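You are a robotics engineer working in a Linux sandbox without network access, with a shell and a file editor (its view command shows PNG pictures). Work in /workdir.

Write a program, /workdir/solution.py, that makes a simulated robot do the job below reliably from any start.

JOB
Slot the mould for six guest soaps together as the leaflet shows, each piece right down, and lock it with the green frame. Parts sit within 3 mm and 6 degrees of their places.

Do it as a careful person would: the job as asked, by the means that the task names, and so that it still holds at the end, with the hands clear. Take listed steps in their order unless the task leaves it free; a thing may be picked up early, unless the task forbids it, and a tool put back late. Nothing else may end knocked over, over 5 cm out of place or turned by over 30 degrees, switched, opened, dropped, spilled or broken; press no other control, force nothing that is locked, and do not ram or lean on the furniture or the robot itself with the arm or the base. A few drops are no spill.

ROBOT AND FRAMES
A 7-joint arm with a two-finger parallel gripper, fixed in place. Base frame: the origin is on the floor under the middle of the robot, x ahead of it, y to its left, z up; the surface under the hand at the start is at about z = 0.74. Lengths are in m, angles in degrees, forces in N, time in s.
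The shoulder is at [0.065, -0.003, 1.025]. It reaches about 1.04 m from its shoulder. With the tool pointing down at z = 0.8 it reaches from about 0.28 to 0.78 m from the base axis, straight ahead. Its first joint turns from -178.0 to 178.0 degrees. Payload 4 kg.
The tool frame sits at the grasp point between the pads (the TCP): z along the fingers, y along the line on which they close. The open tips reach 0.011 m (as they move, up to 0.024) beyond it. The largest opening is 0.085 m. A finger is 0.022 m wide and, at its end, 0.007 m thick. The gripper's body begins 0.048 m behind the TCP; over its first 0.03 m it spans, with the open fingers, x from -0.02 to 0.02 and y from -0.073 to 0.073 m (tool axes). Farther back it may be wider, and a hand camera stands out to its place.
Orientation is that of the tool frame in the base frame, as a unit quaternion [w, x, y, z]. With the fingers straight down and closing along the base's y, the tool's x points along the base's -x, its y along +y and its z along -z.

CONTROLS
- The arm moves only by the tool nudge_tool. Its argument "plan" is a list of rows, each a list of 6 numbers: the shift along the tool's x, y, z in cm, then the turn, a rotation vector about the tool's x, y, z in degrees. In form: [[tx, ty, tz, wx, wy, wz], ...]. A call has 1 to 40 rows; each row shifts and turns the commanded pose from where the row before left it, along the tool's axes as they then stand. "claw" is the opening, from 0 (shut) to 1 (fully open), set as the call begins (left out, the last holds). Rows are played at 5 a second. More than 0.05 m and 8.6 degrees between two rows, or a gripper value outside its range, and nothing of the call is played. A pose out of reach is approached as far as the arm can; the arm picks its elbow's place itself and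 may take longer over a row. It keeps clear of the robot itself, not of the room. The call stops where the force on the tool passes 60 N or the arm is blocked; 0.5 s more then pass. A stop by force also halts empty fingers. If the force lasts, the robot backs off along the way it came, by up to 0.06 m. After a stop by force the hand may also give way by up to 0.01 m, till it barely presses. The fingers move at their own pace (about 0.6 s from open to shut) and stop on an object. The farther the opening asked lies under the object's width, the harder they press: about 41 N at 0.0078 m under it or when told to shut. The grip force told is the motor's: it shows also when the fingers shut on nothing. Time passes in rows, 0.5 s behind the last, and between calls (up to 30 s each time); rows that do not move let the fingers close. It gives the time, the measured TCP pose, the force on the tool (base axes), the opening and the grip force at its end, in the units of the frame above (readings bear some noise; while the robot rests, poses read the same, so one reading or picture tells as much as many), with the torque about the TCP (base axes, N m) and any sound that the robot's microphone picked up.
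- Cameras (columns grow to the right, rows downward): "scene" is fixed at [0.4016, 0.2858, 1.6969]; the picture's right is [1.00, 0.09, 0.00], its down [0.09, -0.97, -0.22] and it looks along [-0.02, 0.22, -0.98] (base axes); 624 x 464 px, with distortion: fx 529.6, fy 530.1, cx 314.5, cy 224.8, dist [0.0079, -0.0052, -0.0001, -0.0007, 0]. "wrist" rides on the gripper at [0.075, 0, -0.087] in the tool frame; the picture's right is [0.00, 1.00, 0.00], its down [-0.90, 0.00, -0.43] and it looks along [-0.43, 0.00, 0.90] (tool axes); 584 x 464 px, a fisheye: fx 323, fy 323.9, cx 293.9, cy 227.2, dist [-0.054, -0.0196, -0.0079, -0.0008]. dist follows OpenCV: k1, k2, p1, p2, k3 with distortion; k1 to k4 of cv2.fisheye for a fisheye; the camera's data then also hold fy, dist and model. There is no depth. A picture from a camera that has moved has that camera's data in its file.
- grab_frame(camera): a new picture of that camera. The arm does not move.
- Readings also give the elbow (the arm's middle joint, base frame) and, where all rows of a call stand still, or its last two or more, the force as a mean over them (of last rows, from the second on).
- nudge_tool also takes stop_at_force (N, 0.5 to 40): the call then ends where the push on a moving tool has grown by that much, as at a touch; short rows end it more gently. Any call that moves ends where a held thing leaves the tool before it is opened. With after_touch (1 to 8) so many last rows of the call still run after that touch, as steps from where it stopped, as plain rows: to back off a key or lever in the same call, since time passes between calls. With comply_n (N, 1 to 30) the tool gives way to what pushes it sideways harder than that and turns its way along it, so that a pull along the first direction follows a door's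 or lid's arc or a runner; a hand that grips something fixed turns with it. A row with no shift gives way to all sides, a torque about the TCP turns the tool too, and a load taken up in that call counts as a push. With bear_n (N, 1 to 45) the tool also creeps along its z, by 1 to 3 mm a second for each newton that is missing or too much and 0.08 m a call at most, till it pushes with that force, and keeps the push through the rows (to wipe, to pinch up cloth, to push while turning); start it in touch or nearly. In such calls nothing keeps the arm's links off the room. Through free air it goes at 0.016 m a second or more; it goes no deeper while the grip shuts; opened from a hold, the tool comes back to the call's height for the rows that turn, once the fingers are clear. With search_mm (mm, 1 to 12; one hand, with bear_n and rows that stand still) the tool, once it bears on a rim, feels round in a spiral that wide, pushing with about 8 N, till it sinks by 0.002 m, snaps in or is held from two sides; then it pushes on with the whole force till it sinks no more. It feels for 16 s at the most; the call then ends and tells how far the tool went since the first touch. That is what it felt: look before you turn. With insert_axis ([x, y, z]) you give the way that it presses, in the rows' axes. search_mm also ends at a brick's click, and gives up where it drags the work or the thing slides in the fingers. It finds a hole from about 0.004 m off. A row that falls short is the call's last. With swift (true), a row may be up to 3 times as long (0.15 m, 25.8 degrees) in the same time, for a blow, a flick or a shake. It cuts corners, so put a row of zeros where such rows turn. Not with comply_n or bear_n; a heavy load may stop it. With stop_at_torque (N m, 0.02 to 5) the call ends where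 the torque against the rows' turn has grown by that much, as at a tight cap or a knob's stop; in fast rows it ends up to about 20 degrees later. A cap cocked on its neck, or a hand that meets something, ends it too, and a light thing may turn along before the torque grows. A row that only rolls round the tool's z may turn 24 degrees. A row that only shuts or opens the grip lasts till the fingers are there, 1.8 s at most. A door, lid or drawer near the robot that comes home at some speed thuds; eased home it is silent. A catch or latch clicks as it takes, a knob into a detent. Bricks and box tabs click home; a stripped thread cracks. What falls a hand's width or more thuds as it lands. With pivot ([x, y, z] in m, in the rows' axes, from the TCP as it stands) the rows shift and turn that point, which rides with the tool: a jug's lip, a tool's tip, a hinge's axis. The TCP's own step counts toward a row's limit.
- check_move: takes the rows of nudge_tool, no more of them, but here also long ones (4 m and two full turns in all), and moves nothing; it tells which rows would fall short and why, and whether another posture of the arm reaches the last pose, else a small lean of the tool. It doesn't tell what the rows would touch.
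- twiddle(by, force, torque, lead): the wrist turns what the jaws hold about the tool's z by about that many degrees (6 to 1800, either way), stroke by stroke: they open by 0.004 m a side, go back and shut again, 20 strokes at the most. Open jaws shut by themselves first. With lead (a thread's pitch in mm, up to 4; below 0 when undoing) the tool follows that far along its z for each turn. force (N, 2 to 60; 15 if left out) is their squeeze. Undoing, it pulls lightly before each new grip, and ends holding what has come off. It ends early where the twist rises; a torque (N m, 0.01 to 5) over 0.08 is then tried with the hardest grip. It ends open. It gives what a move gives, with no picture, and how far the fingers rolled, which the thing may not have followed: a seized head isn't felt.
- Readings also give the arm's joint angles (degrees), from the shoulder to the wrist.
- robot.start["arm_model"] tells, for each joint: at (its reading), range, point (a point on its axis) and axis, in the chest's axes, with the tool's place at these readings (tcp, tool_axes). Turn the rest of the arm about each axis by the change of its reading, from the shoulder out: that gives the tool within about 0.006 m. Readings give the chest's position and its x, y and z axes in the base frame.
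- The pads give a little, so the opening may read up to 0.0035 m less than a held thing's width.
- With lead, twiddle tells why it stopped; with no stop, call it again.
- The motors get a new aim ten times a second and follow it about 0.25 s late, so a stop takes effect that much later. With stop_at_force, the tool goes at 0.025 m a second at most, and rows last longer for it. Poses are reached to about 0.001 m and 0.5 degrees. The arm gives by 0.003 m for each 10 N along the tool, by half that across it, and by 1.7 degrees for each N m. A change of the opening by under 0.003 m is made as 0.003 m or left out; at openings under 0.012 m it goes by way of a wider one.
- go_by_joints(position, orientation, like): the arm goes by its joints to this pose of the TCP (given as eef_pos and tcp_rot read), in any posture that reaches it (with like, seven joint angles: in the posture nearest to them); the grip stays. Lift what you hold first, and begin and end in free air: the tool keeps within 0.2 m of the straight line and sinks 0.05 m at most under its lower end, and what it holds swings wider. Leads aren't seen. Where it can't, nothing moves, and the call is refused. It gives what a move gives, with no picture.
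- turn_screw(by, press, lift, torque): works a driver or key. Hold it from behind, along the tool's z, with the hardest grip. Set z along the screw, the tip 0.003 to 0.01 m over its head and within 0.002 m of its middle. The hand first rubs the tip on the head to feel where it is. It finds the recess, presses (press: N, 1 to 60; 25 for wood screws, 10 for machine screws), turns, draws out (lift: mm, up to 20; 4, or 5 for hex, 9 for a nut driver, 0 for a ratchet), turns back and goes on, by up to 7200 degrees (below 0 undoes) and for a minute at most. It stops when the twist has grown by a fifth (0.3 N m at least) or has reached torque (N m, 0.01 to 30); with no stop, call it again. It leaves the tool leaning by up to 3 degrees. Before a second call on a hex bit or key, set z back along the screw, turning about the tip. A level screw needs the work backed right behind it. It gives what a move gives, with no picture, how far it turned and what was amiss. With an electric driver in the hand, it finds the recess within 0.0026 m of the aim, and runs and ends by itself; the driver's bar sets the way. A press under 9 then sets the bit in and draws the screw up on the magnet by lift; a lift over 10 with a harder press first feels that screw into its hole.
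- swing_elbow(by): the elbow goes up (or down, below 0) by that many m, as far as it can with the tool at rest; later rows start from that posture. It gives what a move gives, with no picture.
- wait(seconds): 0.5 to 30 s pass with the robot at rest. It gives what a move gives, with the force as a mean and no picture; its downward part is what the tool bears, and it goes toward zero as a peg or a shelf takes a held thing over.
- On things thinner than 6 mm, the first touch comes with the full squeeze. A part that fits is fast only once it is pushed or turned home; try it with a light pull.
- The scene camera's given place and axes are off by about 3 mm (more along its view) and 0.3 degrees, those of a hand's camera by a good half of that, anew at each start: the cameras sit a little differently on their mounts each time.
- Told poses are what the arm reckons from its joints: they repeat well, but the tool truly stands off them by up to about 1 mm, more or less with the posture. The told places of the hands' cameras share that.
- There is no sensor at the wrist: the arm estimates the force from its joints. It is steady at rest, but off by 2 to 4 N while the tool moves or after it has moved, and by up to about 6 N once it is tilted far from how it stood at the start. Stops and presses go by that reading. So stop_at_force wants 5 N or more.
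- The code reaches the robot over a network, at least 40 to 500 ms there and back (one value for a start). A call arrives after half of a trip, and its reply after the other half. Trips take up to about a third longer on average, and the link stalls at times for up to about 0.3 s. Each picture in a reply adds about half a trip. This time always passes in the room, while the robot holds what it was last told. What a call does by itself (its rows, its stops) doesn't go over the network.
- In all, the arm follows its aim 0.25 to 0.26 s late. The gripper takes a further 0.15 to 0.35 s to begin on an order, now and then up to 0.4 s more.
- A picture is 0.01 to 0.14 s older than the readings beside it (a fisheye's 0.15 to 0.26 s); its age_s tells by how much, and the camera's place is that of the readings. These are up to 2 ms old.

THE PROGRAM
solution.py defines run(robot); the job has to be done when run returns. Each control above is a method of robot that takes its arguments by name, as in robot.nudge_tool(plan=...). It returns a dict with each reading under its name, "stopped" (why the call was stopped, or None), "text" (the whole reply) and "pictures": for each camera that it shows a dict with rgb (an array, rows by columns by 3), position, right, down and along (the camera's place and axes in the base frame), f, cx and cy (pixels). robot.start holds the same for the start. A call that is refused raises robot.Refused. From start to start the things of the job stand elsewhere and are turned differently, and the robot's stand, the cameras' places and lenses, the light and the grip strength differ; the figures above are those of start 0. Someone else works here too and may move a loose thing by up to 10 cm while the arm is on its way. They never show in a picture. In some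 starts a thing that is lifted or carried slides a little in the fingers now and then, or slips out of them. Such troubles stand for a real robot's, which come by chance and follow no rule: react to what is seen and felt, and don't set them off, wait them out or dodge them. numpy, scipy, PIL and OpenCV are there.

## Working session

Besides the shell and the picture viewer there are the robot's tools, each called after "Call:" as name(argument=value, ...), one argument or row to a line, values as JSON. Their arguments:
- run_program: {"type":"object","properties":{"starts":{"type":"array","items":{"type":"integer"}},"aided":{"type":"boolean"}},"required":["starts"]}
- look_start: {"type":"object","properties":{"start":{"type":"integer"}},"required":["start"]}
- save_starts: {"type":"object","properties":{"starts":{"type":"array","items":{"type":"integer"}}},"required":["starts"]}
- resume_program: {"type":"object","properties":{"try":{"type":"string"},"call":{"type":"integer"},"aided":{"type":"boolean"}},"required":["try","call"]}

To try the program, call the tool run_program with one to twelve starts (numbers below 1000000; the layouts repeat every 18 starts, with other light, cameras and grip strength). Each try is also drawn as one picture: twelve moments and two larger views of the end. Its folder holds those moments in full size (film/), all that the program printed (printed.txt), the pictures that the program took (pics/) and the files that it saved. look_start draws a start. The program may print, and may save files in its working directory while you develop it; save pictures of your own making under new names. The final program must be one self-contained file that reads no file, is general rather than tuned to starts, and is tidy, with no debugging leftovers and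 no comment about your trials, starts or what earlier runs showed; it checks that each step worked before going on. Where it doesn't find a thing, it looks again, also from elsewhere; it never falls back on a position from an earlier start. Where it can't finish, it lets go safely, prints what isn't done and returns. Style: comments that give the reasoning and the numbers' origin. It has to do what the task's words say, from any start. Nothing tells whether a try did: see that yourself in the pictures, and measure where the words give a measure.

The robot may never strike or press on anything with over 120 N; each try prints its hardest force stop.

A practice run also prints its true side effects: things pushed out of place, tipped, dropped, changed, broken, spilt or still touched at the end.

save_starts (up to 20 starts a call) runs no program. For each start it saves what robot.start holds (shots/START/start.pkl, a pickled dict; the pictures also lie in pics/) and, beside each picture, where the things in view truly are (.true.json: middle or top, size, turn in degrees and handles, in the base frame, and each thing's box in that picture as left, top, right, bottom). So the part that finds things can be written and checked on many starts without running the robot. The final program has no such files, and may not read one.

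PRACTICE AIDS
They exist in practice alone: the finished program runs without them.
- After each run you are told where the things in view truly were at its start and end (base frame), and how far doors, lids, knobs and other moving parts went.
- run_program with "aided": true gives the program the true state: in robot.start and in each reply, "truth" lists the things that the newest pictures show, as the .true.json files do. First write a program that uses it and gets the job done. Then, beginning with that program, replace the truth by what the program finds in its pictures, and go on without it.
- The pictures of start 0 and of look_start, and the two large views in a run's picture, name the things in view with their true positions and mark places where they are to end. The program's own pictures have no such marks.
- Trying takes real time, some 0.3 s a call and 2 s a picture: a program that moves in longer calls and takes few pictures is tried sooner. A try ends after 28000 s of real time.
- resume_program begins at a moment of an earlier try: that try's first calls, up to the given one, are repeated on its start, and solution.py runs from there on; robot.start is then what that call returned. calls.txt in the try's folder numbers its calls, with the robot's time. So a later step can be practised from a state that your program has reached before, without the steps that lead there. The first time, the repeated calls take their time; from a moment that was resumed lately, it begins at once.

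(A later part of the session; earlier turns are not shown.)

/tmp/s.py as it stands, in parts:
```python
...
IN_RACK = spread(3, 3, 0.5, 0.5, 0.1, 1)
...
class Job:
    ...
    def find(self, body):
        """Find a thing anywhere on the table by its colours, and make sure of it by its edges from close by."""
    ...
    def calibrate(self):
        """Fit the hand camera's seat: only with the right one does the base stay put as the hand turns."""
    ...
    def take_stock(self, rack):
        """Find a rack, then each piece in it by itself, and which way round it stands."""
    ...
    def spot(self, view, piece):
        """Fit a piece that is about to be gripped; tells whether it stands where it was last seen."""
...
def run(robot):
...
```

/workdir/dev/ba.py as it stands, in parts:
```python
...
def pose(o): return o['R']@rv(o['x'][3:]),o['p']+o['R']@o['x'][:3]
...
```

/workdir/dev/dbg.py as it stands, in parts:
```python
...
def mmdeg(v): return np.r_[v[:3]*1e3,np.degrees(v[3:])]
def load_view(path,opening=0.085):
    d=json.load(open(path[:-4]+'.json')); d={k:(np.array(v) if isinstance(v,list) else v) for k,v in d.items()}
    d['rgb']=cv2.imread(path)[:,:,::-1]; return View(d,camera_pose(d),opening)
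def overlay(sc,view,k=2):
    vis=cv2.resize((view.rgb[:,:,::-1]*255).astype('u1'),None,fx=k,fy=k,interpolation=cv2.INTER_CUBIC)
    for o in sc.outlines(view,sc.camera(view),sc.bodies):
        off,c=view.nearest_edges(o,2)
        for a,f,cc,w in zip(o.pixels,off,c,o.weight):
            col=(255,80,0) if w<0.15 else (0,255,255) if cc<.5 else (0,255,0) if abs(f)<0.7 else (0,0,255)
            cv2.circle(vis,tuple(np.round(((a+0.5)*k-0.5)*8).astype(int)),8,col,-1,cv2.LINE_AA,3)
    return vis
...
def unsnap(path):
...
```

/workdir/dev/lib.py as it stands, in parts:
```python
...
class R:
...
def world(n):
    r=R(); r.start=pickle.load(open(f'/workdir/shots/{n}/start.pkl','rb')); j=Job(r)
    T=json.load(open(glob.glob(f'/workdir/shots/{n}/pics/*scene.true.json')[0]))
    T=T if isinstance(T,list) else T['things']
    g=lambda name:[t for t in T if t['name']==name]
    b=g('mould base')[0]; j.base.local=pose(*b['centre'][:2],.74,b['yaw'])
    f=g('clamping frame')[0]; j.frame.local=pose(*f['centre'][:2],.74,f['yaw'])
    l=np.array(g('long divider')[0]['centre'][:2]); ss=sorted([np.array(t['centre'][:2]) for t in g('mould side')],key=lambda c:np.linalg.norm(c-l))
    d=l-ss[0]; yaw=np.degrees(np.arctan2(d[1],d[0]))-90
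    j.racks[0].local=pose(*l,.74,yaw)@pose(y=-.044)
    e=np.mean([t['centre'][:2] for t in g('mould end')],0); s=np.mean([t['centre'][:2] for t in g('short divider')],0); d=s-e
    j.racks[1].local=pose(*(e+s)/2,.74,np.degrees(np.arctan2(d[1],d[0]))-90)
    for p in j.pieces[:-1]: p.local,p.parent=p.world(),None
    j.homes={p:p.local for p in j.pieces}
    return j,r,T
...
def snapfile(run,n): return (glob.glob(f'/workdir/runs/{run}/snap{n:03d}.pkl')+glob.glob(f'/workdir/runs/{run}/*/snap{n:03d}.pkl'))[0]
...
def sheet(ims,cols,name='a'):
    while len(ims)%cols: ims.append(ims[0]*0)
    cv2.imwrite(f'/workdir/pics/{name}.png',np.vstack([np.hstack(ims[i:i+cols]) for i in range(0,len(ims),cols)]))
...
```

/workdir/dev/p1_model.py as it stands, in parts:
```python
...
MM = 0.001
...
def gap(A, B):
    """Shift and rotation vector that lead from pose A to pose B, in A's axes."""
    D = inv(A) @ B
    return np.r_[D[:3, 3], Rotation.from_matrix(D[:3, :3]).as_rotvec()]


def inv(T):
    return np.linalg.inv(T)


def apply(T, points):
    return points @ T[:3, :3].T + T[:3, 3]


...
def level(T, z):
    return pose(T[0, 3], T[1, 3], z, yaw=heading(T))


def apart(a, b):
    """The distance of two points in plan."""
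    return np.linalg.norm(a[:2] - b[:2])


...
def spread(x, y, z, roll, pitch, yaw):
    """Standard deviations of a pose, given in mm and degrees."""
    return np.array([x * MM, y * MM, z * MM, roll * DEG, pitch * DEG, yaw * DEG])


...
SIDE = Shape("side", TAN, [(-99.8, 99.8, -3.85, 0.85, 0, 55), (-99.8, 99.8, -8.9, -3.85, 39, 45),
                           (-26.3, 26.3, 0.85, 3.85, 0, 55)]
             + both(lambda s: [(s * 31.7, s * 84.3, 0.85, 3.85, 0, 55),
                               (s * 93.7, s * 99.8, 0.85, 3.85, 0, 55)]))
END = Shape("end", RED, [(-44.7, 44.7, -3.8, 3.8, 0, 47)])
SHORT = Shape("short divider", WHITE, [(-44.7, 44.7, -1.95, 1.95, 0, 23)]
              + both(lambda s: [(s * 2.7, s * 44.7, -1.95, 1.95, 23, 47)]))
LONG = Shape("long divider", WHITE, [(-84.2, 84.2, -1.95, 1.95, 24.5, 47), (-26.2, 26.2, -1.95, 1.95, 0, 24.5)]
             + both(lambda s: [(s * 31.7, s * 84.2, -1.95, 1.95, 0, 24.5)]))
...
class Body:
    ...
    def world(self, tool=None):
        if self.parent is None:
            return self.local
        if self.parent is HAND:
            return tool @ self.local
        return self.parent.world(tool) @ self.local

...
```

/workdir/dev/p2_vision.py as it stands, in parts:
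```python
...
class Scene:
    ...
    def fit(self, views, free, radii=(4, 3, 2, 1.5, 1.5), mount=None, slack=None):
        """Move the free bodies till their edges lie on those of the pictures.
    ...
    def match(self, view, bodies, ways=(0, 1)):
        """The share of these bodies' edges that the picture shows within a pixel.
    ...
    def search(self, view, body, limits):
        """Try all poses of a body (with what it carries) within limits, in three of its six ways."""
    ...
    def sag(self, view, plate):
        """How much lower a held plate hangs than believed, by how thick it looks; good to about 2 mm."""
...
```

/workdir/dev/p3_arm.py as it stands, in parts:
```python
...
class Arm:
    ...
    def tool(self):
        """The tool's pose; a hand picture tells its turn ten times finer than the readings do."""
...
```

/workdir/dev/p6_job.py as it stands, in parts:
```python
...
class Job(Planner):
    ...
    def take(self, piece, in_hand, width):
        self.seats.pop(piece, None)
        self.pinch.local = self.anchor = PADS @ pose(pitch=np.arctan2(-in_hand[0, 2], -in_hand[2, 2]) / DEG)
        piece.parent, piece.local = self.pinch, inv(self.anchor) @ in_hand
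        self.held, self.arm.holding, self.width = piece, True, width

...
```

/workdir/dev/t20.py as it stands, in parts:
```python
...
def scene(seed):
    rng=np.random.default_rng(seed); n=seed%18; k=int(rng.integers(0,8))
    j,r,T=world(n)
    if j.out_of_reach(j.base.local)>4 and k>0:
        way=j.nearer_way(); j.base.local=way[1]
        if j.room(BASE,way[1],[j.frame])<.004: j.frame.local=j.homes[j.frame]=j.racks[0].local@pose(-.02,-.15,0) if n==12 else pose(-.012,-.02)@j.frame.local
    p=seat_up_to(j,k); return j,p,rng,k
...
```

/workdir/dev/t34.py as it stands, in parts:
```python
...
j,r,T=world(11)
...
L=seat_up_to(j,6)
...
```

View /workdir/pics/b1019.png

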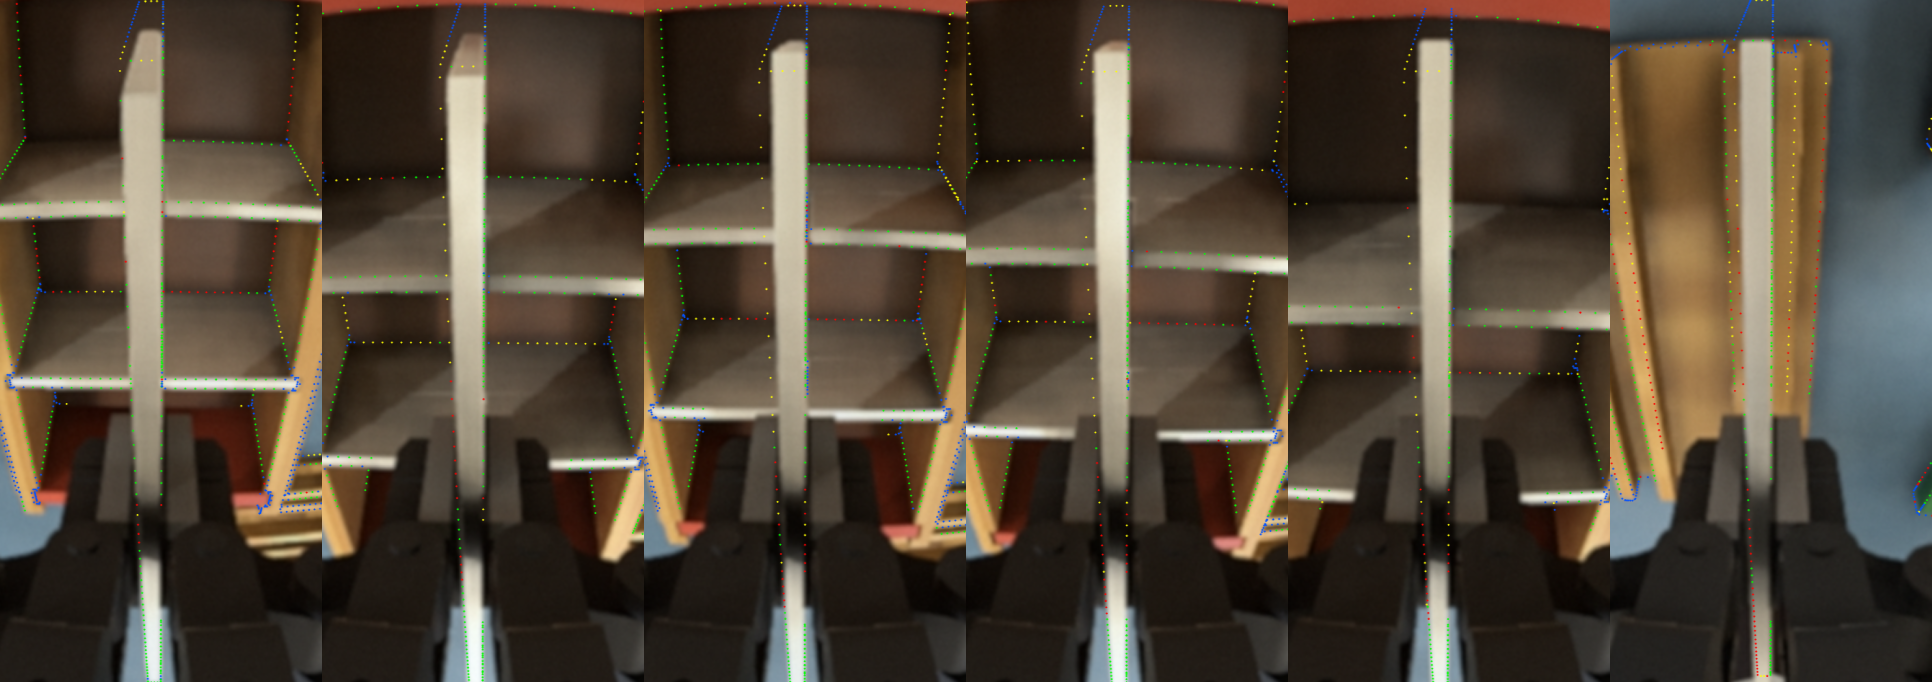

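```bash
cd /workdir; cat dev/t30.py; python3 - <<'EOF'
import cv2,numpy as np
ims=[]
for k in (296,299,302,306,309,320,323,337,355,360):
    im=cv2.imread('runs/035_start1019/pics/%03d_wrist.png'%k)[30:130,260:330]
    im=cv2.resize(im,None,fx=5,fy=5,interpolation=cv2.INTER_CUBIC); cv2.putText(im,str(k),(4,20),0,.7,(0,255,255),2); ims.append(im)
cv2.imwrite('pics/c1019.png',np.vstack([np.hstack(ims[:5]),np.hstack(ims[5:])]))
EOF
```

```text
exec(open('/workdir/dev/lib.py').read())
from multiprocessing import Pool
say=lambda *a:None
rows=pickle.load(open('/tmp/t29.pkl','rb'))
class A: pass
ZL=12
def ev(r):
    run,n,name,ez=r[:4]; sc,v=unsnap(snapfile(run,int(n))); p=next(b for b in sc.bodies if b.parent is HAND)
    W=p.world(v.tool)
    if p.shape.lowest(W)<TABLE_Z+0.06: return []
    true=p.local@pose(z=(ez+.3)*MM*(abs(ez)>1.2)); rng=np.random.default_rng(int(n)); out=[]
    # how far it had really slid
    slid=(inv(true)[2,3]-FITS[p.shape].grips[0][2,3])
    for k in range(3):
        j=Job.__new__(Job); j.scene=sc; j.arm=A(); j.arm.reading={'width':v.opening}; j.arm.opening=v.opening; j.width=v.opening
        j.pinch=Body(None,PADS,HAND); j.held=p
        dz=[0,max(slid,0) if slid>2*MM else 4*MM,rng.uniform(3,13)*MM][k]; pitch=rng.uniform(-2.5,2.5)*(k>0)
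        anchor=PADS@pose(pitch=np.arctan2(-true[0,2],-true[2,2])/DEG)
        belief=anchor@inv(pose(z=dz,pitch=pitch))@inv(anchor)@true
        Job.take.__wrapped__ if 0 else None
        j.seats={}; j.take(p,belief,v.opening); j.watch_held(v,spread(3,0,ZL,0,3,0))
        e=apply(inv(true)@j.in_hand,np.array([[1,0,0],[-1,0,0]])*p.shape.high[0])-np.array([[1,0,0],[-1,0,0]])*p.shape.high[0]
        out.append((run,n,name,k,slid*1e3,dz*1e3,*(e[:,2]*1e3),e[:,0].mean()*1e3))
        p.parent,p.local=HAND,true
    return out
if __name__=='__main__':
    R=sum(Pool(2).map(ev,rows,4),[]); pickle.dump(R,open('/tmp/t30.pkl','wb'))
    for name in ('side','end','short divider','long divider'):
        for real in (0,1):
            a=np.array([r[3:] for r in R if r[2]==name and (r[4]>2.5)==real])
            if not len(a): continue
            e=np.abs(a[:,3:5]).max(1); print('%-14s slid=%d n=%3d  >2mm %3d  >3.5mm %3d  rms %.2f x rms %.2f'%(name,real,len(a),(e>2).sum(),(e>3.5).sum(),np.sqrt((e**2).mean()),np.sqrt((a[:,5]**2).mean())),' k=0 bad',((e>3.5)&(a[:,0]==0)).sum())
    from collections import Counter
    print(Counter((r[0],r[2]) for r in R if max(abs(r[6]),abs(r[7]))>3.5))
```

View /workdir/pics/c1019.png

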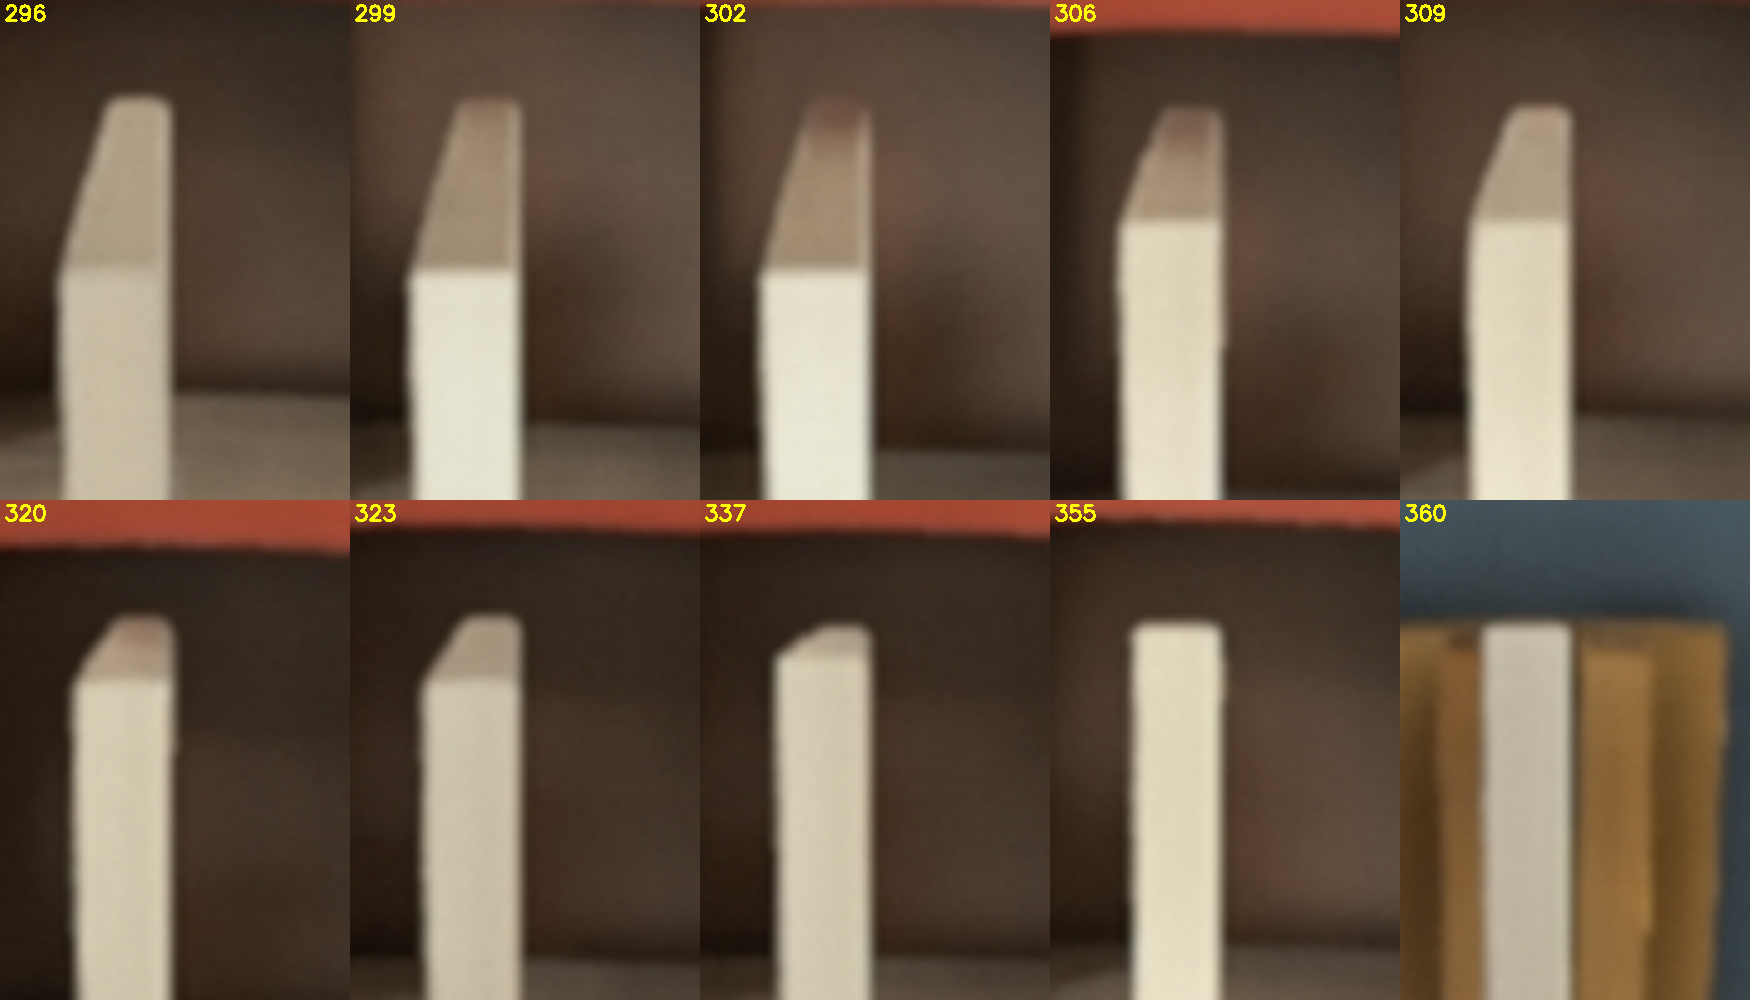

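```bash
cd /workdir; cat > dev/t35.py <<'EOF'
exec(open('/workdir/dev/t34.py').read().split("ims=[]")[0])
say=lambda *a:None
nominal=L.local.copy(); ims=[]
for k in (296,306,320,337,355,360):
    v=load_view(D%k,0.003); res=[]
    for x,z,p in product((-9,-6,-3,0,3,6,9),(-4,0,4,8,12),(-12,-8,-4,0,4,8,12)):
        j.pinch.local=j.anchor@pose(x*MM,0,z*MM,pitch=p)
        j.scene.search(v,j.pinch,spread(2,0,2,0,2,0))
        j.scene.fit([v],{j.pinch:spread(3,.7,3,.05,3,.3)},radii=(3,2,1.5))
        res.append((j.scene.match(v,[L]),j.scene.sag(v,L)*1e3,j.pinch.local))
    res.sort(key=lambda r:-r[0])
    print(k)
    for m,s,P in res[:5]: print('   %.2f sag %.1f'%(m,s),mmdeg(gap(j.anchor,P)))
    j.pinch.local=res[0][2]; ims.append(overlay(j.scene,v,3)[60:1392,700:1060])
    if k==296: j.pinch.local=j.anchor; ims.append(overlay(j.scene,v,3)[60:1392,700:1060])
sheet([cv2.resize(i,None,fx=.75,fy=.75,interpolation=cv2.INTER_AREA) for i in ims],7,'b1019')
EOF
cd /tmp/scratch; time python3 /workdir/dev/t35.py | sed 's/\[snap [0-9]*\]//g' | cut -c1-170
```

```text
   settle base match 0.98 moved [-1.89  0.81 -0.6   0.2  -0.04 -0.1 ]
       mount [ 2.66  0.42 -0.13 -0.03  0.01 -0.03]
   spot long divider match 1.00 [-0.8   0.44 -0.06 -0.41  0.   -0.15] 
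       True
lean 15
296
   0.90 sag -6.1 [-5.8   0.18 -1.33 -0.01 -0.03  0.18]
   0.89 sag -5.6 [-5.81  0.2  -1.33 -0.01 -0.02  0.18]
   0.86 sag 0.1 [-5.93  0.28 -4.06  0.01  1.93  0.21]
   0.84 sag -3.6 [10.95  0.32 -4.14 -0.02 -2.18  0.12]
   0.81 sag -2.9 [-5.24  0.27 -4.01 -0.   -0.28  0.17]
306
   0.94 sag -2.9 [-5.31  0.22 -1.6  -0.01 -2.85  0.24]
   0.94 sag -3.0 [-5.3   0.23 -1.73 -0.01 -2.79  0.24]
   0.94 sag -3.0 [-5.3   0.23 -1.73 -0.01 -2.79  0.24]
   0.94 sag -2.9 [-5.28  0.23 -1.76 -0.01 -2.78  0.24]
   0.94 sag -2.9 [-5.3   0.23 -1.74 -0.01 -2.76  0.24]
320
   0.97 sag 0.2 [-3.91  0.31 -5.74 -0.01 -5.97  0.23]
   0.97 sag 0.0 [-3.89  0.31 -5.86 -0.01 -5.97  0.23]
   0.96 sag -4.6 [-4.77  0.19 -1.31 -0.01 -5.93  0.22]
   0.96 sag -3.8 [-4.75  0.21 -1.57 -0.01 -5.78  0.23]
   0.96 sag -3.7 [-4.76  0.2  -1.58 -0.01 -5.77  0.23]
337
   0.92 sag -5.5 [ -4.92   0.25  -4.41  -0.01 -12.01   0.13]
   0.90 sag -2.9 [-4.33  0.22 -2.19 -0.01 -7.92  0.2 ]
   0.90 sag -1.1 [-3.94  0.26 -3.71 -0.02 -8.08  0.2 ]
   0.87 sag -0.1 [-7.15  0.25 -3.75 -0.01 -6.06  0.24]
   0.87 sag 0.9 [-7.07  0.25 -3.87 -0.01 -6.03  0.24]
355
   0.96 sag -4.4 [ -3.76   0.23  -3.54  -0.02 -14.03   0.18]
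   0.96 sag 0.1 [ -2.93   0.26  -3.99  -0.02 -10.02   0.24]
   0.95 sag -2.7 [ -3.38   0.21  -1.64  -0.01 -10.08   0.23]
   0.95 sag -1.9 [-3.26  0.23 -2.07 -0.01 -9.88  0.23]
   0.95 sag -1.6 [ -3.34   0.26  -4.06  -0.02 -11.94   0.2 ]
360
   0.98 sag -0.9 [ -2.92   0.27  -3.99  -0.04 -10.02   0.25]
   0.98 sag -3.4 [ -3.31   0.26  -4.05  -0.03 -11.95   0.21]
   0.97 sag -5.7 [ -3.73   0.23  -3.53  -0.02 -14.04   0.18]
   0.97 sag -3.6 [ -3.38   0.21  -1.64  -0.03 -10.08   0.25]
   0.96 sag -3.2 [-3.24  0.22 -2.07 -0.03 -9.88  0.25]
real	0m48.458s
user	0m48.541s
sys	0m0.148s
```

```bash
cd /workdir; cat > dev/t36.py <<'EOF'
exec(open('/workdir/dev/t34.py').read().split("j.take(")[0])
v=load_view(D%288,0.026)
print('tool at 288 in the fitted piece axes', (inv(L.world())@v.tool)[:3,3]*1e3)
ims=[overlay(j.scene,v,2)[0:800,400:800]]
P=L.local.copy()
for dx in (-6,-3,0,3,6):
    L.local=P@pose(x=dx*MM); j.spot(v,L); print(dx,mmdeg(gap(P,L.local)))
L.local=P
for k in (39,41,47):
    v=load_view(D%k,0.026); L.local=P; j.scene.search(v,L,spread(6,2,0,0,0,.7)); j.scene.fit([v],{L:IN_RACK}); print(k,j.scene.match(v,[L]),mmdeg(gap(P,L.local)))
vs=[load_view(D%k,0.026) for k in (368,371,374)]
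L.local=P; j.scene.search(vs[1],L,spread(15,2,0,0,0,.7)); j.scene.fit(vs,{L:spread(6,6,6,6,6,6)},radii=(8,6,4,3,2,1.5,1.5)); print('after put back',[j.scene.match(v,[L],(0,2)) for v in vs],mmdeg(gap(P,L.local)))
v=load_view(D%360,0.003); print('tool at 360 in old piece axes',(inv(P)@v.tool)[:3,3]*1e3, 'lean',np.degrees(np.arcsin((inv(P)@v.tool)[0,2])))
v=load_view(D%288,0.003); print('lean at 288',np.degrees(np.arcsin((inv(P)@v.tool)[0,2])))
EOF
cd /tmp/scratch; python3 /workdir/dev/t36.py | sed 's/\[snap [0-9]*\]//g' | cut -c1-170; cd /workdir; grep -h SLID runs/0[12][0-9]*/printed.txt runs/03[0-2]*/printed.txt | sed 's/\[snap [0-9]*\]//g' | cut -c1-150 | tail -70
```

```text
   settle base match 0.98 moved [-1.89  0.81 -0.6   0.2  -0.04 -0.1 ]
       mount [ 2.66  0.42 -0.13 -0.03  0.01 -0.03]
   spot long divider match 1.00 [-0.8   0.44 -0.06 -0.41  0.   -0.15] 
       True
lean 15
tool at 288 in the fitted piece axes [-10.81  -0.08  85.12]
   spot long divider match 0.88 [-0.66 -0.02 -0.   -0.03 -0.    0.  ] 
       -6 [-6.66 -0.02 -0.   -0.03 -0.    0.  ]
   spot long divider match 1.00 [ 2.98 -0.06 -0.05 -0.07  0.    0.  ] 
       -3 [-0.02 -0.06 -0.05 -0.07  0.    0.  ]
   spot long divider match 1.00 [ 0.02 -0.06 -0.05 -0.07  0.    0.  ] 
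       0 [ 0.02 -0.06 -0.05 -0.07  0.    0.  ]
   spot long divider match 1.00 [-3.01 -0.06 -0.05 -0.08 -0.    0.  ] 
       3 [-0.01 -0.06 -0.05 -0.08 -0.    0.  ]
   spot long divider match 1.00 [-5.98 -0.06 -0.06 -0.07 -0.    0.  ] 
       6 [ 0.02 -0.06 -0.06 -0.07 -0.    0.  ]
39 0.9289929443633017 [ 0.01 -0.12  0.11  0.17 -0.01 -0.05]
41 0.931080175993431 [-0.03 -0.09  0.14  0.21 -0.01 -0.06]
47 0.4878236713649705 [-1.34 -2.94  0.17  0.05  0.    0.8 ]
after put back [np.float64(0.9632837992632685), np.float64(0.7919146317196779), np.float64(0.873112127635742)] [-7.77  0.59  0.51  0.7   0.06  0.06]
tool at 360 in old piece axes [-9.45 -0.2  81.24] lean 14.761173011299581
lean at 288 14.932057939266238
   SLID? 0.18 0.71 [-0.36 -0.03 -6.58  0.   -0.39 -0.07]
   SLID? 0.26 0.86 [ 1.09  0.02 -0.44 -0.01  0.05  0.01]
   SLID? 0.54 0.52 [-0.22  0.01  0.25  0.    1.18  0.01]
   SLID? 0.52 0.53 [-0.11 -0.03  0.16 -0.    0.79 -0.07]
   SLID? 0.42 0.63 [-7.26 -0.02  4.61  0.   -4.47 -0.01]
   SLID? 0.45 0.56 [ 1.29  0.   -0.43 -0.   -1.3  -0.01]
   SLID? 0.47 0.57 [ 1.26 -0.   -0.48  0.   -1.25 -0.01]
   SLID? 0.51 0.60 [ 0.39  0.    0.5   0.   -0.5  -0.02]
   SLID? 0.50 0.64 [ 2.13 -0.   -0.69  0.   -2.14 -0.02]
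   SLID? 0.51 0.60 [ 0.17 -0.01  1.47  0.   -0.43 -0.04]
   SLID? 0.50 0.54 [ 2.    0.04 -0.45 -0.   -2.04  0.08]
   SLID? 0.49 0.53 [-0.11 -0.    1.59  0.   -0.15 -0.05]
   SLID? 0.50 0.52 [ 1.24 -0.    0.53  0.   -1.37 -0.02]
   held ['0.54', '0.90', '0.90'] [ 0.01  0.09 -6.34 -0.03 -0.25  0.14] w 0.0128 T:[-2.2 -1.   0.3] tilt 0 SLID
   held ['0.68', '0.87', '0.86'] [ 0.2   0.09 -4.27 -0.03 -0.21  0.1 ] w 0.0128 T:[ 1.   0.1 -0.5] tilt 1 SLID
   held ['0.67', '0.72', '0.72'] [ 0.45 -0.03 -6.88 -0.   -0.38  0.04] w 0.0080 T:[-0.5  1.6  0. ] tilt 0 SLID
   held ['0.68', '0.73'] [ 1.52 -0.62 -2.   -0.    0.43 -0.08] w 0.0081 T:[-1.2 -1.   1.8] tilt 2 SLID
   held ['0.52', '0.77'] [  0.01   0.19 -12.64  -0.     0.32  -0.19] w 0.0039 T:[-0.4 -0.3 12.5] tilt 0 SLID
   held ['0.74', '0.72'] [ 0.02  0.1  -3.65 -0.    0.02 -0.02] w 0.0080 T:[-0.7  0.1 -0.4] tilt 0 SLID
   held ['0.71', '0.87'] [  0.01   0.28 -13.47  -0.     0.27   0.18] w 0.0040 T:[-0.  -0.1 13.7] tilt 0 SLID
   held ['0.66', '0.77'] [  0.27   0.28 -14.88  -0.     2.23   0.14] w 0.0040 T:[-2.3  0.1 14.2] tilt 0 SLID
   held ['0.68', '0.79'] [ -0.51   0.22 -12.96  -0.    -1.55   0.04] w 0.0041 T:[ 1.3 -0.8 12.8] tilt 0 SLID
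   held ['0.55', '0.69'] [ 0.23  0.19 -7.11 -0.    1.33  0.13] w 0.0041 T:[ 0.3  0.3 19.5] tilt 1 SLID
   held ['0.16', '0.77'] [-0.24  0.12 -5.99 -0.01  0.07  0.2 ] w 0.0079 T:[-0.1 -0.3 -0.6] tilt 0 SLID
   held ['0.71', '0.92'] [-0.11  0.22 -3.99 -0.01 -0.39  0.17] w 0.0040 T:[-0.4 -0.5  0.4] tilt 0 SLID
   held 0.42 0.68 [-0.44  0.08  6.03 -0.04 -4.25  0.04] w 0.0132 T:[-0.4 -0.3  0.1] tilt 4 SLID
   held 0.81 0.80 [ 0.1   0.14  2.9   0.   -0.12  0.06] w 0.0127  SLID
   held 0.80 0.80 [-0.17 -0.02  3.92 -0.02 -0.01  0.01] w 0.0127  SLID
   held 0.52 0.75 [ 0.49  0.04  4.29 -0.   -0.62  0.21] w 0.0040 T:[-0.9  0.3 -0.7] tilt 0 SLID
   held 0.75 0.81 [-0.34 -0.01  3.17  0.01 -0.28  0.12] w 0.0128 T:[-0.7 -0.7 -0.1] tilt 2 SLID
   held 0.51 0.81 [-0.18 -0.04  3.31 -0.    1.33  0.18] w 0.0040 T:[-0.   0.4 -3. ] tilt 1 SLID
   held 0.48 0.98 [ 0.03 -0.17  6.26 -0.    2.26  0.05] w 0.0041 T:[-0.5  0.4 -0.3] tilt 2 SLID
   held 0.87 0.84 [-0.07  0.    3.05 -0.01  0.1  -0.04] w 0.0041 T:[-0.9 -0.1 -0.9] tilt 0 SLID
   held 0.80 0.81 [-0.14  0.29  5.95 -0.24  0.17 -0.09] w 0.0095  SLID
   held 0.85 0.82 [-0.    0.17  3.8  -0.02 -0.16  0.09] w 0.0129  SLID
   held 0.90 0.96 [ 0.1  -0.16  2.97 -0.    0.18  0.19] w 0.0040 T:[ 0.1  0.1 -4.6] tilt 2 SLID
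          held 0.85 0.86 [-0.1   0.18  3.2   0.02 -0.21 -0.19] w 0.0127 T:[-0.2 -0.2 -0.3] tilt 1 SLID
                     SLIDE end [34.53 20.18] tilt 0 clock 280.9
   held 0.23 0.73 [-1.12 -0.06  9.74  0.    3.37  0.07] w 0.0081 T:[0.2 0.3 0.7] tilt 4 SLID
   held 0.37 0.86 [ 0.25 -0.08  5.57 -0.    0.06 -0.07] w 0.0041 T:[ 0.6  0.5 -1. ] tilt 1 SLID
   held 0.57 0.77 [-0.63  0.17 16.86  0.01 -9.16 -0.28] w 0.0080 T:[0.2 1.7 1.5] tilt 172 SLID
   held 0.47 0.95 [ 0.03 -0.01  7.92 -0.03  1.3   0.19] w 0.0040 T:[-2.1  0.2  3.3] tilt 3 SLID
   held 0.51 0.68 [-0.33  0.17  5.51  0.    1.18  0.22] w 0.0080 T:[ 0.   0.3 -0.4] tilt 1 SLID
   held 0.40 0.70 [-0.55  0.24  4.97  0.   -4.72  0.04] w 0.0040 T:[-0.2 -0.2 -0.1] tilt 4 SLID
   held 0.53 0.75 [ 1.22  0.32  4.41  0.   -2.04  0.09] w 0.0040 T:[ 0.2 -0.6 -5.5] tilt 1 SLID
   held 0.61 0.77 [ 0.2   0.15  9.09 -0.03 -2.53  0.09] w 0.0040 T:[-0.1 -0.1  0.5] tilt 3 SLID
```

```bash
cd /workdir; cat > dev/t37.py <<'EOF'
exec(open('/workdir/dev/lib.py').read())
def replay(run):
    """the opening survey of a recorded try, fed with its own pictures"""
    n=int(run.split('start')[1])%18; truth,_,_=world(n)
    r=R(); r.start=pickle.load(open(f'/workdir/shots/{n}/start.pkl','rb')); j=Job(r)
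    fs=[f for f in sorted(glob.glob(f'/workdir/runs/{run}/pics/*.png')) if '/000_' not in f]; seen=[]
    def look(camera='wrist'):
        f=fs.pop(0); assert camera in f,(camera,f); seen.append(f); print('   <%s>'%f[-13:]); j.last=load_view(f,.026); return j.last
    j.arm.look=look; j.arm.travel=j.arm.grip=j.arm.straighten=lambda *a,**k:True
    return j,truth
if __name__=='__main__':
    j,truth=replay(sys.argv[1])
    j.calibrate(); j.find(j.frame); ims=[]
    for rack,tr in zip(j.racks,truth.racks):
        j.take_stock(rack); print('RACK off',mmdeg(gap(tr.local,rack.local))); ims.append(overlay(j.scene,j.last,2)[0:760,200:1000])
    for p in j.pieces[:-1]:
        print(p.shape.name,min((apply(inv(q.local),p.local[:3,3])*1e3 for q in truth.pieces if q.shape is p.shape),key=np.linalg.norm))
    sheet(ims,2,'b1019')
EOF
cd /tmp/scratch; python3 /workdir/dev/t37.py 035_start1019 | sed 's/\[snap [0-9]*\]//g' | cut -c1-170
```

```text
   <005_scene.png>
   sweep base 0.80 [0.59 0.42] 132
   <009_wrist.png>
   settle base match 0.99 moved [-1.09 -2.03 -0.27  0.17 -0.01 -2.13]
          <013_wrist.png>
   <017_wrist.png>
   <021_wrist.png>
   settle base match 0.98 moved [ 0.18  0.14 -0.33  0.03 -0.03  0.03]
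       mount [ 2.67  0.42 -0.14 -0.03  0.01 -0.03] [np.float64(1.0), np.float64(0.99), np.float64(1.0)]
   <023_scene.png>
   sweep frame 0.48 [0.48 0.27] 120
   <027_wrist.png>
   settle frame match 0.99 moved [-1.17 -0.41 -0.22 -0.08 -0.05  2.66]
          <029_scene.png>
   sweep rack of the long parts 0.20 [0.65 0.22] -138
   sweep rack of the long parts 0.18 [0.63 0.18] 42
   <033_scene.png>
   <035_wrist.png>
   sweep rack of the long parts 0.26 [0.36 0.48] -132
   <039_wrist.png>
   settle rack of the long parts match 0.96 moved [ 2.66  0.17 -0.24 -0.15  0.16 -3.16]
          <041_wrist.png>
   stock side [np.float64(0.95), np.float64(0.45)] [-0.01 -0.42  0.13 -0.39  0.   -0.  ] 
   stock side [np.float64(0.95), np.float64(0.6)] [ 0.07 -0.11  0.1  -0.18  0.    0.08] 
   stock long divider [np.float64(0.84)] [-11.12   0.47  -0.16   0.31   0.01   0.04] 
       RACK off [-0.88  0.35 -0.24 -0.16  0.16 -0.16]
   <043_scene.png>
   sweep rack of the short parts 0.37 [0.65 0.19] -138
   <047_wrist.png>
   settle rack of the short parts match 0.87 moved [ 2.58 -0.34  0.04 -0.    0.04  2.85]
          <049_wrist.png>
   stock end [np.float64(0.72)] [-0.13 -0.06 -0.02 -0.06  0.   -0.01] 
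   stock end [np.float64(0.97)] [ 0.01  0.19  0.14  0.26 -0.01  0.08] 
   stock short divider [np.float64(0.92)] [ 0.41 -0.13 -0.01 -0.04  0.   -0.29] 
   stock short divider [np.float64(1.0)] [ 0.03 -0.14  0.01 -0.2   0.   -0.06] 
       RACK off [-0.43  0.66  0.04  0.    0.04 -0.59]
side [-0.87 -0.05 -0.1 ]
side [-0.91  0.26 -0.02]
long divider [-11.86   0.87  -0.49]
end [-0.8  -0.03 -0.02]
end [-0.65  1.47  0.22]
short divider [ 0.22 -0.11 -0.02]
short divider [-0.16  1.14  0.09]
```

```bash
cd /workdir; cat > dev/t38.py <<'EOF'
exec(open('/workdir/dev/lib.py').read())
from multiprocessing import Pool
say=lambda *a:None
def cases():
    out=[]
    for f in sorted(glob.glob('/workdir/runs/*/snap*.pkl')):
        try: d=pickle.load(open(f,'rb'))
        except Exception: continue
        if d['tag'] in('spot','stock') and 'told' in d: out.append((f,d['tag']))
    return out
def old(sc,v,p,tag):
    sc.search(v,p,spread(6,2,0,0,0,.7) if tag=='stock' else spread(5,3,0,0,0,1)); sc.fit([v],{p:IN_RACK}); return sc.match(v,[p])
def new(sc,v,p,tag,alongs=(0,-4,4,-8,8),pen=0.003,lim=2):
    place,tries=p.local,[]
    for a in alongs:
        p.local=place@pose(x=a*MM); sc.search(v,p,spread(lim,3,0,0,0,1)); sc.fit([v],{p:IN_RACK})
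        tries.append((sc.match(v,[p]),abs(gap(place,p.local)[0])/MM,p.local))
    return tries
def ev(c):
    f,tag=c; run=f.split('/')[-2]; sc,v=unsnap(f); T,_,_=world(int(run.split('start')[1])%18); out=[]
    ps=[b for b in sc.bodies if b.parent is None and b.shape in(SIDE,END,SHORT,LONG)]
    if not ps: return []
    if tag=='spot': ps=[min(ps,key=lambda p:apart(p.local[:3,3],v.tool[:3,3]))]
    else: ps=[p for p in ps if apart(p.local[:3,3],v.tool[:3,3])<.11]
    for p in ps:
        q=min((q for q in T.pieces if q.shape is p.shape),key=lambda q:apart(q.local[:3,3],p.local[:3,3]))
        ref=p.local; e0=apply(inv(q.local),ref[:3,3])
        if np.linalg.norm(e0)>2.5*MM or ref[2,2]<.99: continue
        for off in (0,-2,2,-6,6):
            start=level(ref,.746)@pose(x=off*MM,y=.5*MM)
            p.local=start; m=old(sc,v,p,tag); eo=gap(ref,p.local)[0]*1e3
            p.local=start; t=new(sc,v,p,tag)
            out.append((run,f[-7:-4],tag,p.shape.name,off,m,eo,[(a,b,gap(ref,P)[0]*1e3) for a,b,P in t]))
        p.local=ref
    return out
if __name__=='__main__':
    C=cases(); print(len(C)); sys.stdout.flush()
    R=sum(Pool(2).map(ev,C,2),[]); pickle.dump(R,open('/tmp/t38.pkl','wb')); print(len(R))
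EOF
cd /tmp/scratch; time timeout 570 python3 /workdir/dev/t38.py
cat > /workdir/dev/t39.py <<'EOF'
import pickle,numpy as np
R=pickle.load(open('/tmp/t38.pkl','rb'))
for tag in('stock','spot'):
  for name in('side','end','short divider','long divider'):
    for offs in((0,-2,2),(-6,6)):
        a=[r for r in R if r[2]==tag and r[3]==name and r[4] in offs]
        s='%-6s%-14s%-11s n=%3d old bad %3d |'%(tag,name,offs,len(a),sum(abs(r[6])>1.5 for r in a))
        for pen in(0,.003,.006,.01,.02):
            s+=' pen %.3f: %3d'%(pen,sum(abs(max(r[7],key=lambda t:t[0]-pen*t[1])[2])>1.5 for r in a))
        print(s)
EOF
python3 /workdir/dev/t39.py
```

```text
174
1350
stock side          (0, -2, 2)  n=120 old bad   0 | pen 0.000:   0 pen 0.003:   0 pen 0.006:   0 pen 0.010:   0 pen 0.020:   0
stock side          (-6, 6)     n= 80 old bad   0 | pen 0.000:   0 pen 0.003:   0 pen 0.006:   0 pen 0.010:   0 pen 0.020:   0
stock end           (0, -2, 2)  n=120 old bad   0 | pen 0.000:   0 pen 0.003:   0 pen 0.006:   0 pen 0.010:   0 pen 0.020:   0
stock end           (-6, 6)     n= 80 old bad   0 | pen 0.000:   0 pen 0.003:   0 pen 0.006:   0 pen 0.010:   1 pen 0.020:   4
stock short divider (0, -2, 2)  n=120 old bad   6 | pen 0.000:   2 pen 0.003:   1 pen 0.006:   1 pen 0.010:   1 pen 0.020:   2
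stock short divider (-6, 6)     n= 80 old bad  23 | pen 0.000:   3 pen 0.003:   3 pen 0.006:   4 pen 0.010:  11 pen 0.020:  19
stock long divider  (0, -2, 2)  n= 60 old bad   0 | pen 0.000:   0 pen 0.003:   0 pen 0.006:   0 pen 0.010:   0 pen 0.020:   0
stock long divider  (-6, 6)     n= 40 old bad   0 | pen 0.000:   0 pen 0.003:   0 pen 0.006:   0 pen 0.010:   0 pen 0.020:   4
spot  side          (0, -2, 2)  n=111 old bad   0 | pen 0.000:   0 pen 0.003:   0 pen 0.006:   0 pen 0.010:   0 pen 0.020:   0
spot  side          (-6, 6)     n= 74 old bad   1 | pen 0.000:   0 pen 0.003:   0 pen 0.006:   0 pen 0.010:   0 pen 0.020:   0
spot  end           (0, -2, 2)  n=114 old bad   0 | pen 0.000:   0 pen 0.003:   0 pen 0.006:   0 pen 0.010:   0 pen 0.020:   0
spot  end           (-6, 6)     n= 76 old bad   3 | pen 0.000:   0 pen 0.003:   0 pen 0.006:   0 pen 0.010:   0 pen 0.020:   0
spot  short divider (0, -2, 2)  n=114 old bad   0 | pen 0.000:   0 pen 0.003:   0 pen 0.006:   0 pen 0.010:   0 pen 0.020:   0
spot  short divider (-6, 6)     n= 76 old bad  51 | pen 0.000:   0 pen 0.003:   0 pen 0.006:   0 pen 0.010:   0 pen 0.020:   0
spot  long divider  (0, -2, 2)  n= 51 old bad  13 | pen 0.000:   9 pen 0.003:   7 pen 0.006:   7 pen 0.010:   6 pen 0.020:   4
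spot  long divider  (-6, 6)     n= 34 old bad  21 | pen 0.000:   5 pen 0.003:   4 pen 0.006:   4 pen 0.010:   5 pen 0.020:   5
real	2m18.723s
user	4m27.978s
sys	0m1.764s
```

```bash
cd /tmp/scratch; cat > /workdir/dev/t40.py <<'EOF'
exec(open('/workdir/dev/lib.py').read())
R_=pickle.load(open('/tmp/t38.pkl','rb')); seen=[]
for r in R_:
    b=max(r[7],key=lambda t:t[0]-.004*t[1])
    if abs(b[2])>1.5 or (abs(r[6])>1.5 and r[4]==0):
        print(r[:5],'old %.2f %.1f'%r[5:7],' '.join('%.2f@%.1f'%(t[0],t[2]) for t in r[7]))
        if r[:2] not in seen: seen.append(r[:2])
ims=[]
for run,n in seen[:8]:
    sc,v=unsnap(snapfile(run,int(n))); im=overlay(sc,v,2)[0:928,420:760]; cv2.putText(im,run+' '+n,(4,20),0,.7,(0,255,255),2); ims.append(im)
sheet(ims,len(ims),'b1019')
EOF
python3 /workdir/dev/t40.py
```

```text
('018_start0', '007', 'stock', 'short divider', -6) old 0.72 -1.8 0.72@-2.8 0.74@-6.2 0.83@-0.1 0.87@-12.6 0.75@0.0
('021_start26', '083', 'spot', 'long divider', 0) old 0.90 -3.9 0.87@-0.0 0.90@-3.9 0.87@0.1 0.74@-8.2 0.73@5.7
('021_start26', '083', 'spot', 'long divider', -2) old 0.80 -2.5 0.80@-2.5 0.90@-3.9 0.86@0.1 0.72@-10.0 0.75@2.7
('021_start26', '083', 'spot', 'long divider', 2) old 0.80 -2.5 0.86@0.1 0.80@-2.5 0.75@2.7 0.90@-3.9 0.74@7.5
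('021_start26', '083', 'spot', 'long divider', -6) old 0.90 -3.9 0.90@-3.9 0.72@-10.0 0.80@-2.5 0.80@-14.1 0.86@0.1
('022_start2', '007', 'stock', 'short divider', -2) old 0.94 -0.2 0.94@-0.3 0.95@-3.8 0.87@0.4 0.94@-10.1 0.81@6.0
('022_start2', '007', 'stock', 'short divider', -6) old 0.94 -0.2 0.95@-3.8 0.94@-10.1 0.94@-0.3 0.81@-13.8 0.87@0.4
('027_start44', '007', 'stock', 'short divider', -6) old 0.97 -5.7 0.97@-5.7 1.00@-10.9 1.00@0.1 1.00@-11.5 1.00@0.2
('027_start48', '009', 'stock', 'short divider', 0) old 0.95 2.8 0.99@-0.0 0.96@-1.9 0.95@2.2 0.95@-5.4 0.92@4.4
('028_start7', '128', 'spot', 'long divider', 0) old 0.27 -4.9 0.27@-2.2 0.46@-5.2 0.32@1.6 0.40@-9.1 0.29@5.4
('028_start7', '128', 'spot', 'long divider', -2) old 0.37 -5.8 0.40@-2.9 0.37@-7.0 0.33@0.7 0.36@-10.9 0.32@3.6
('028_start7', '128', 'spot', 'long divider', 2) old 0.22 -2.8 0.33@0.7 0.40@-2.9 0.32@3.6 0.37@-7.0 0.28@6.2
('028_start7', '128', 'spot', 'long divider', -6) old 0.42 -10.3 0.37@-7.0 0.36@-10.9 0.40@-2.9 0.44@-14.6 0.33@0.7
('028_start7', '128', 'spot', 'long divider', 6) old 0.30 1.5 0.32@3.6 0.33@0.7 0.28@6.2 0.40@-2.9 0.22@11.6
('030_start17', '179', 'spot', 'long divider', -2) old 0.90 -4.2 0.90@-4.2 0.90@-4.2 0.89@-0.1 0.73@-10.1 0.77@4.2
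('030_start17', '179', 'spot', 'long divider', -6) old 0.90 -4.2 0.90@-4.2 0.73@-10.1 0.90@-4.2 0.81@-14.1 0.89@-0.1
```

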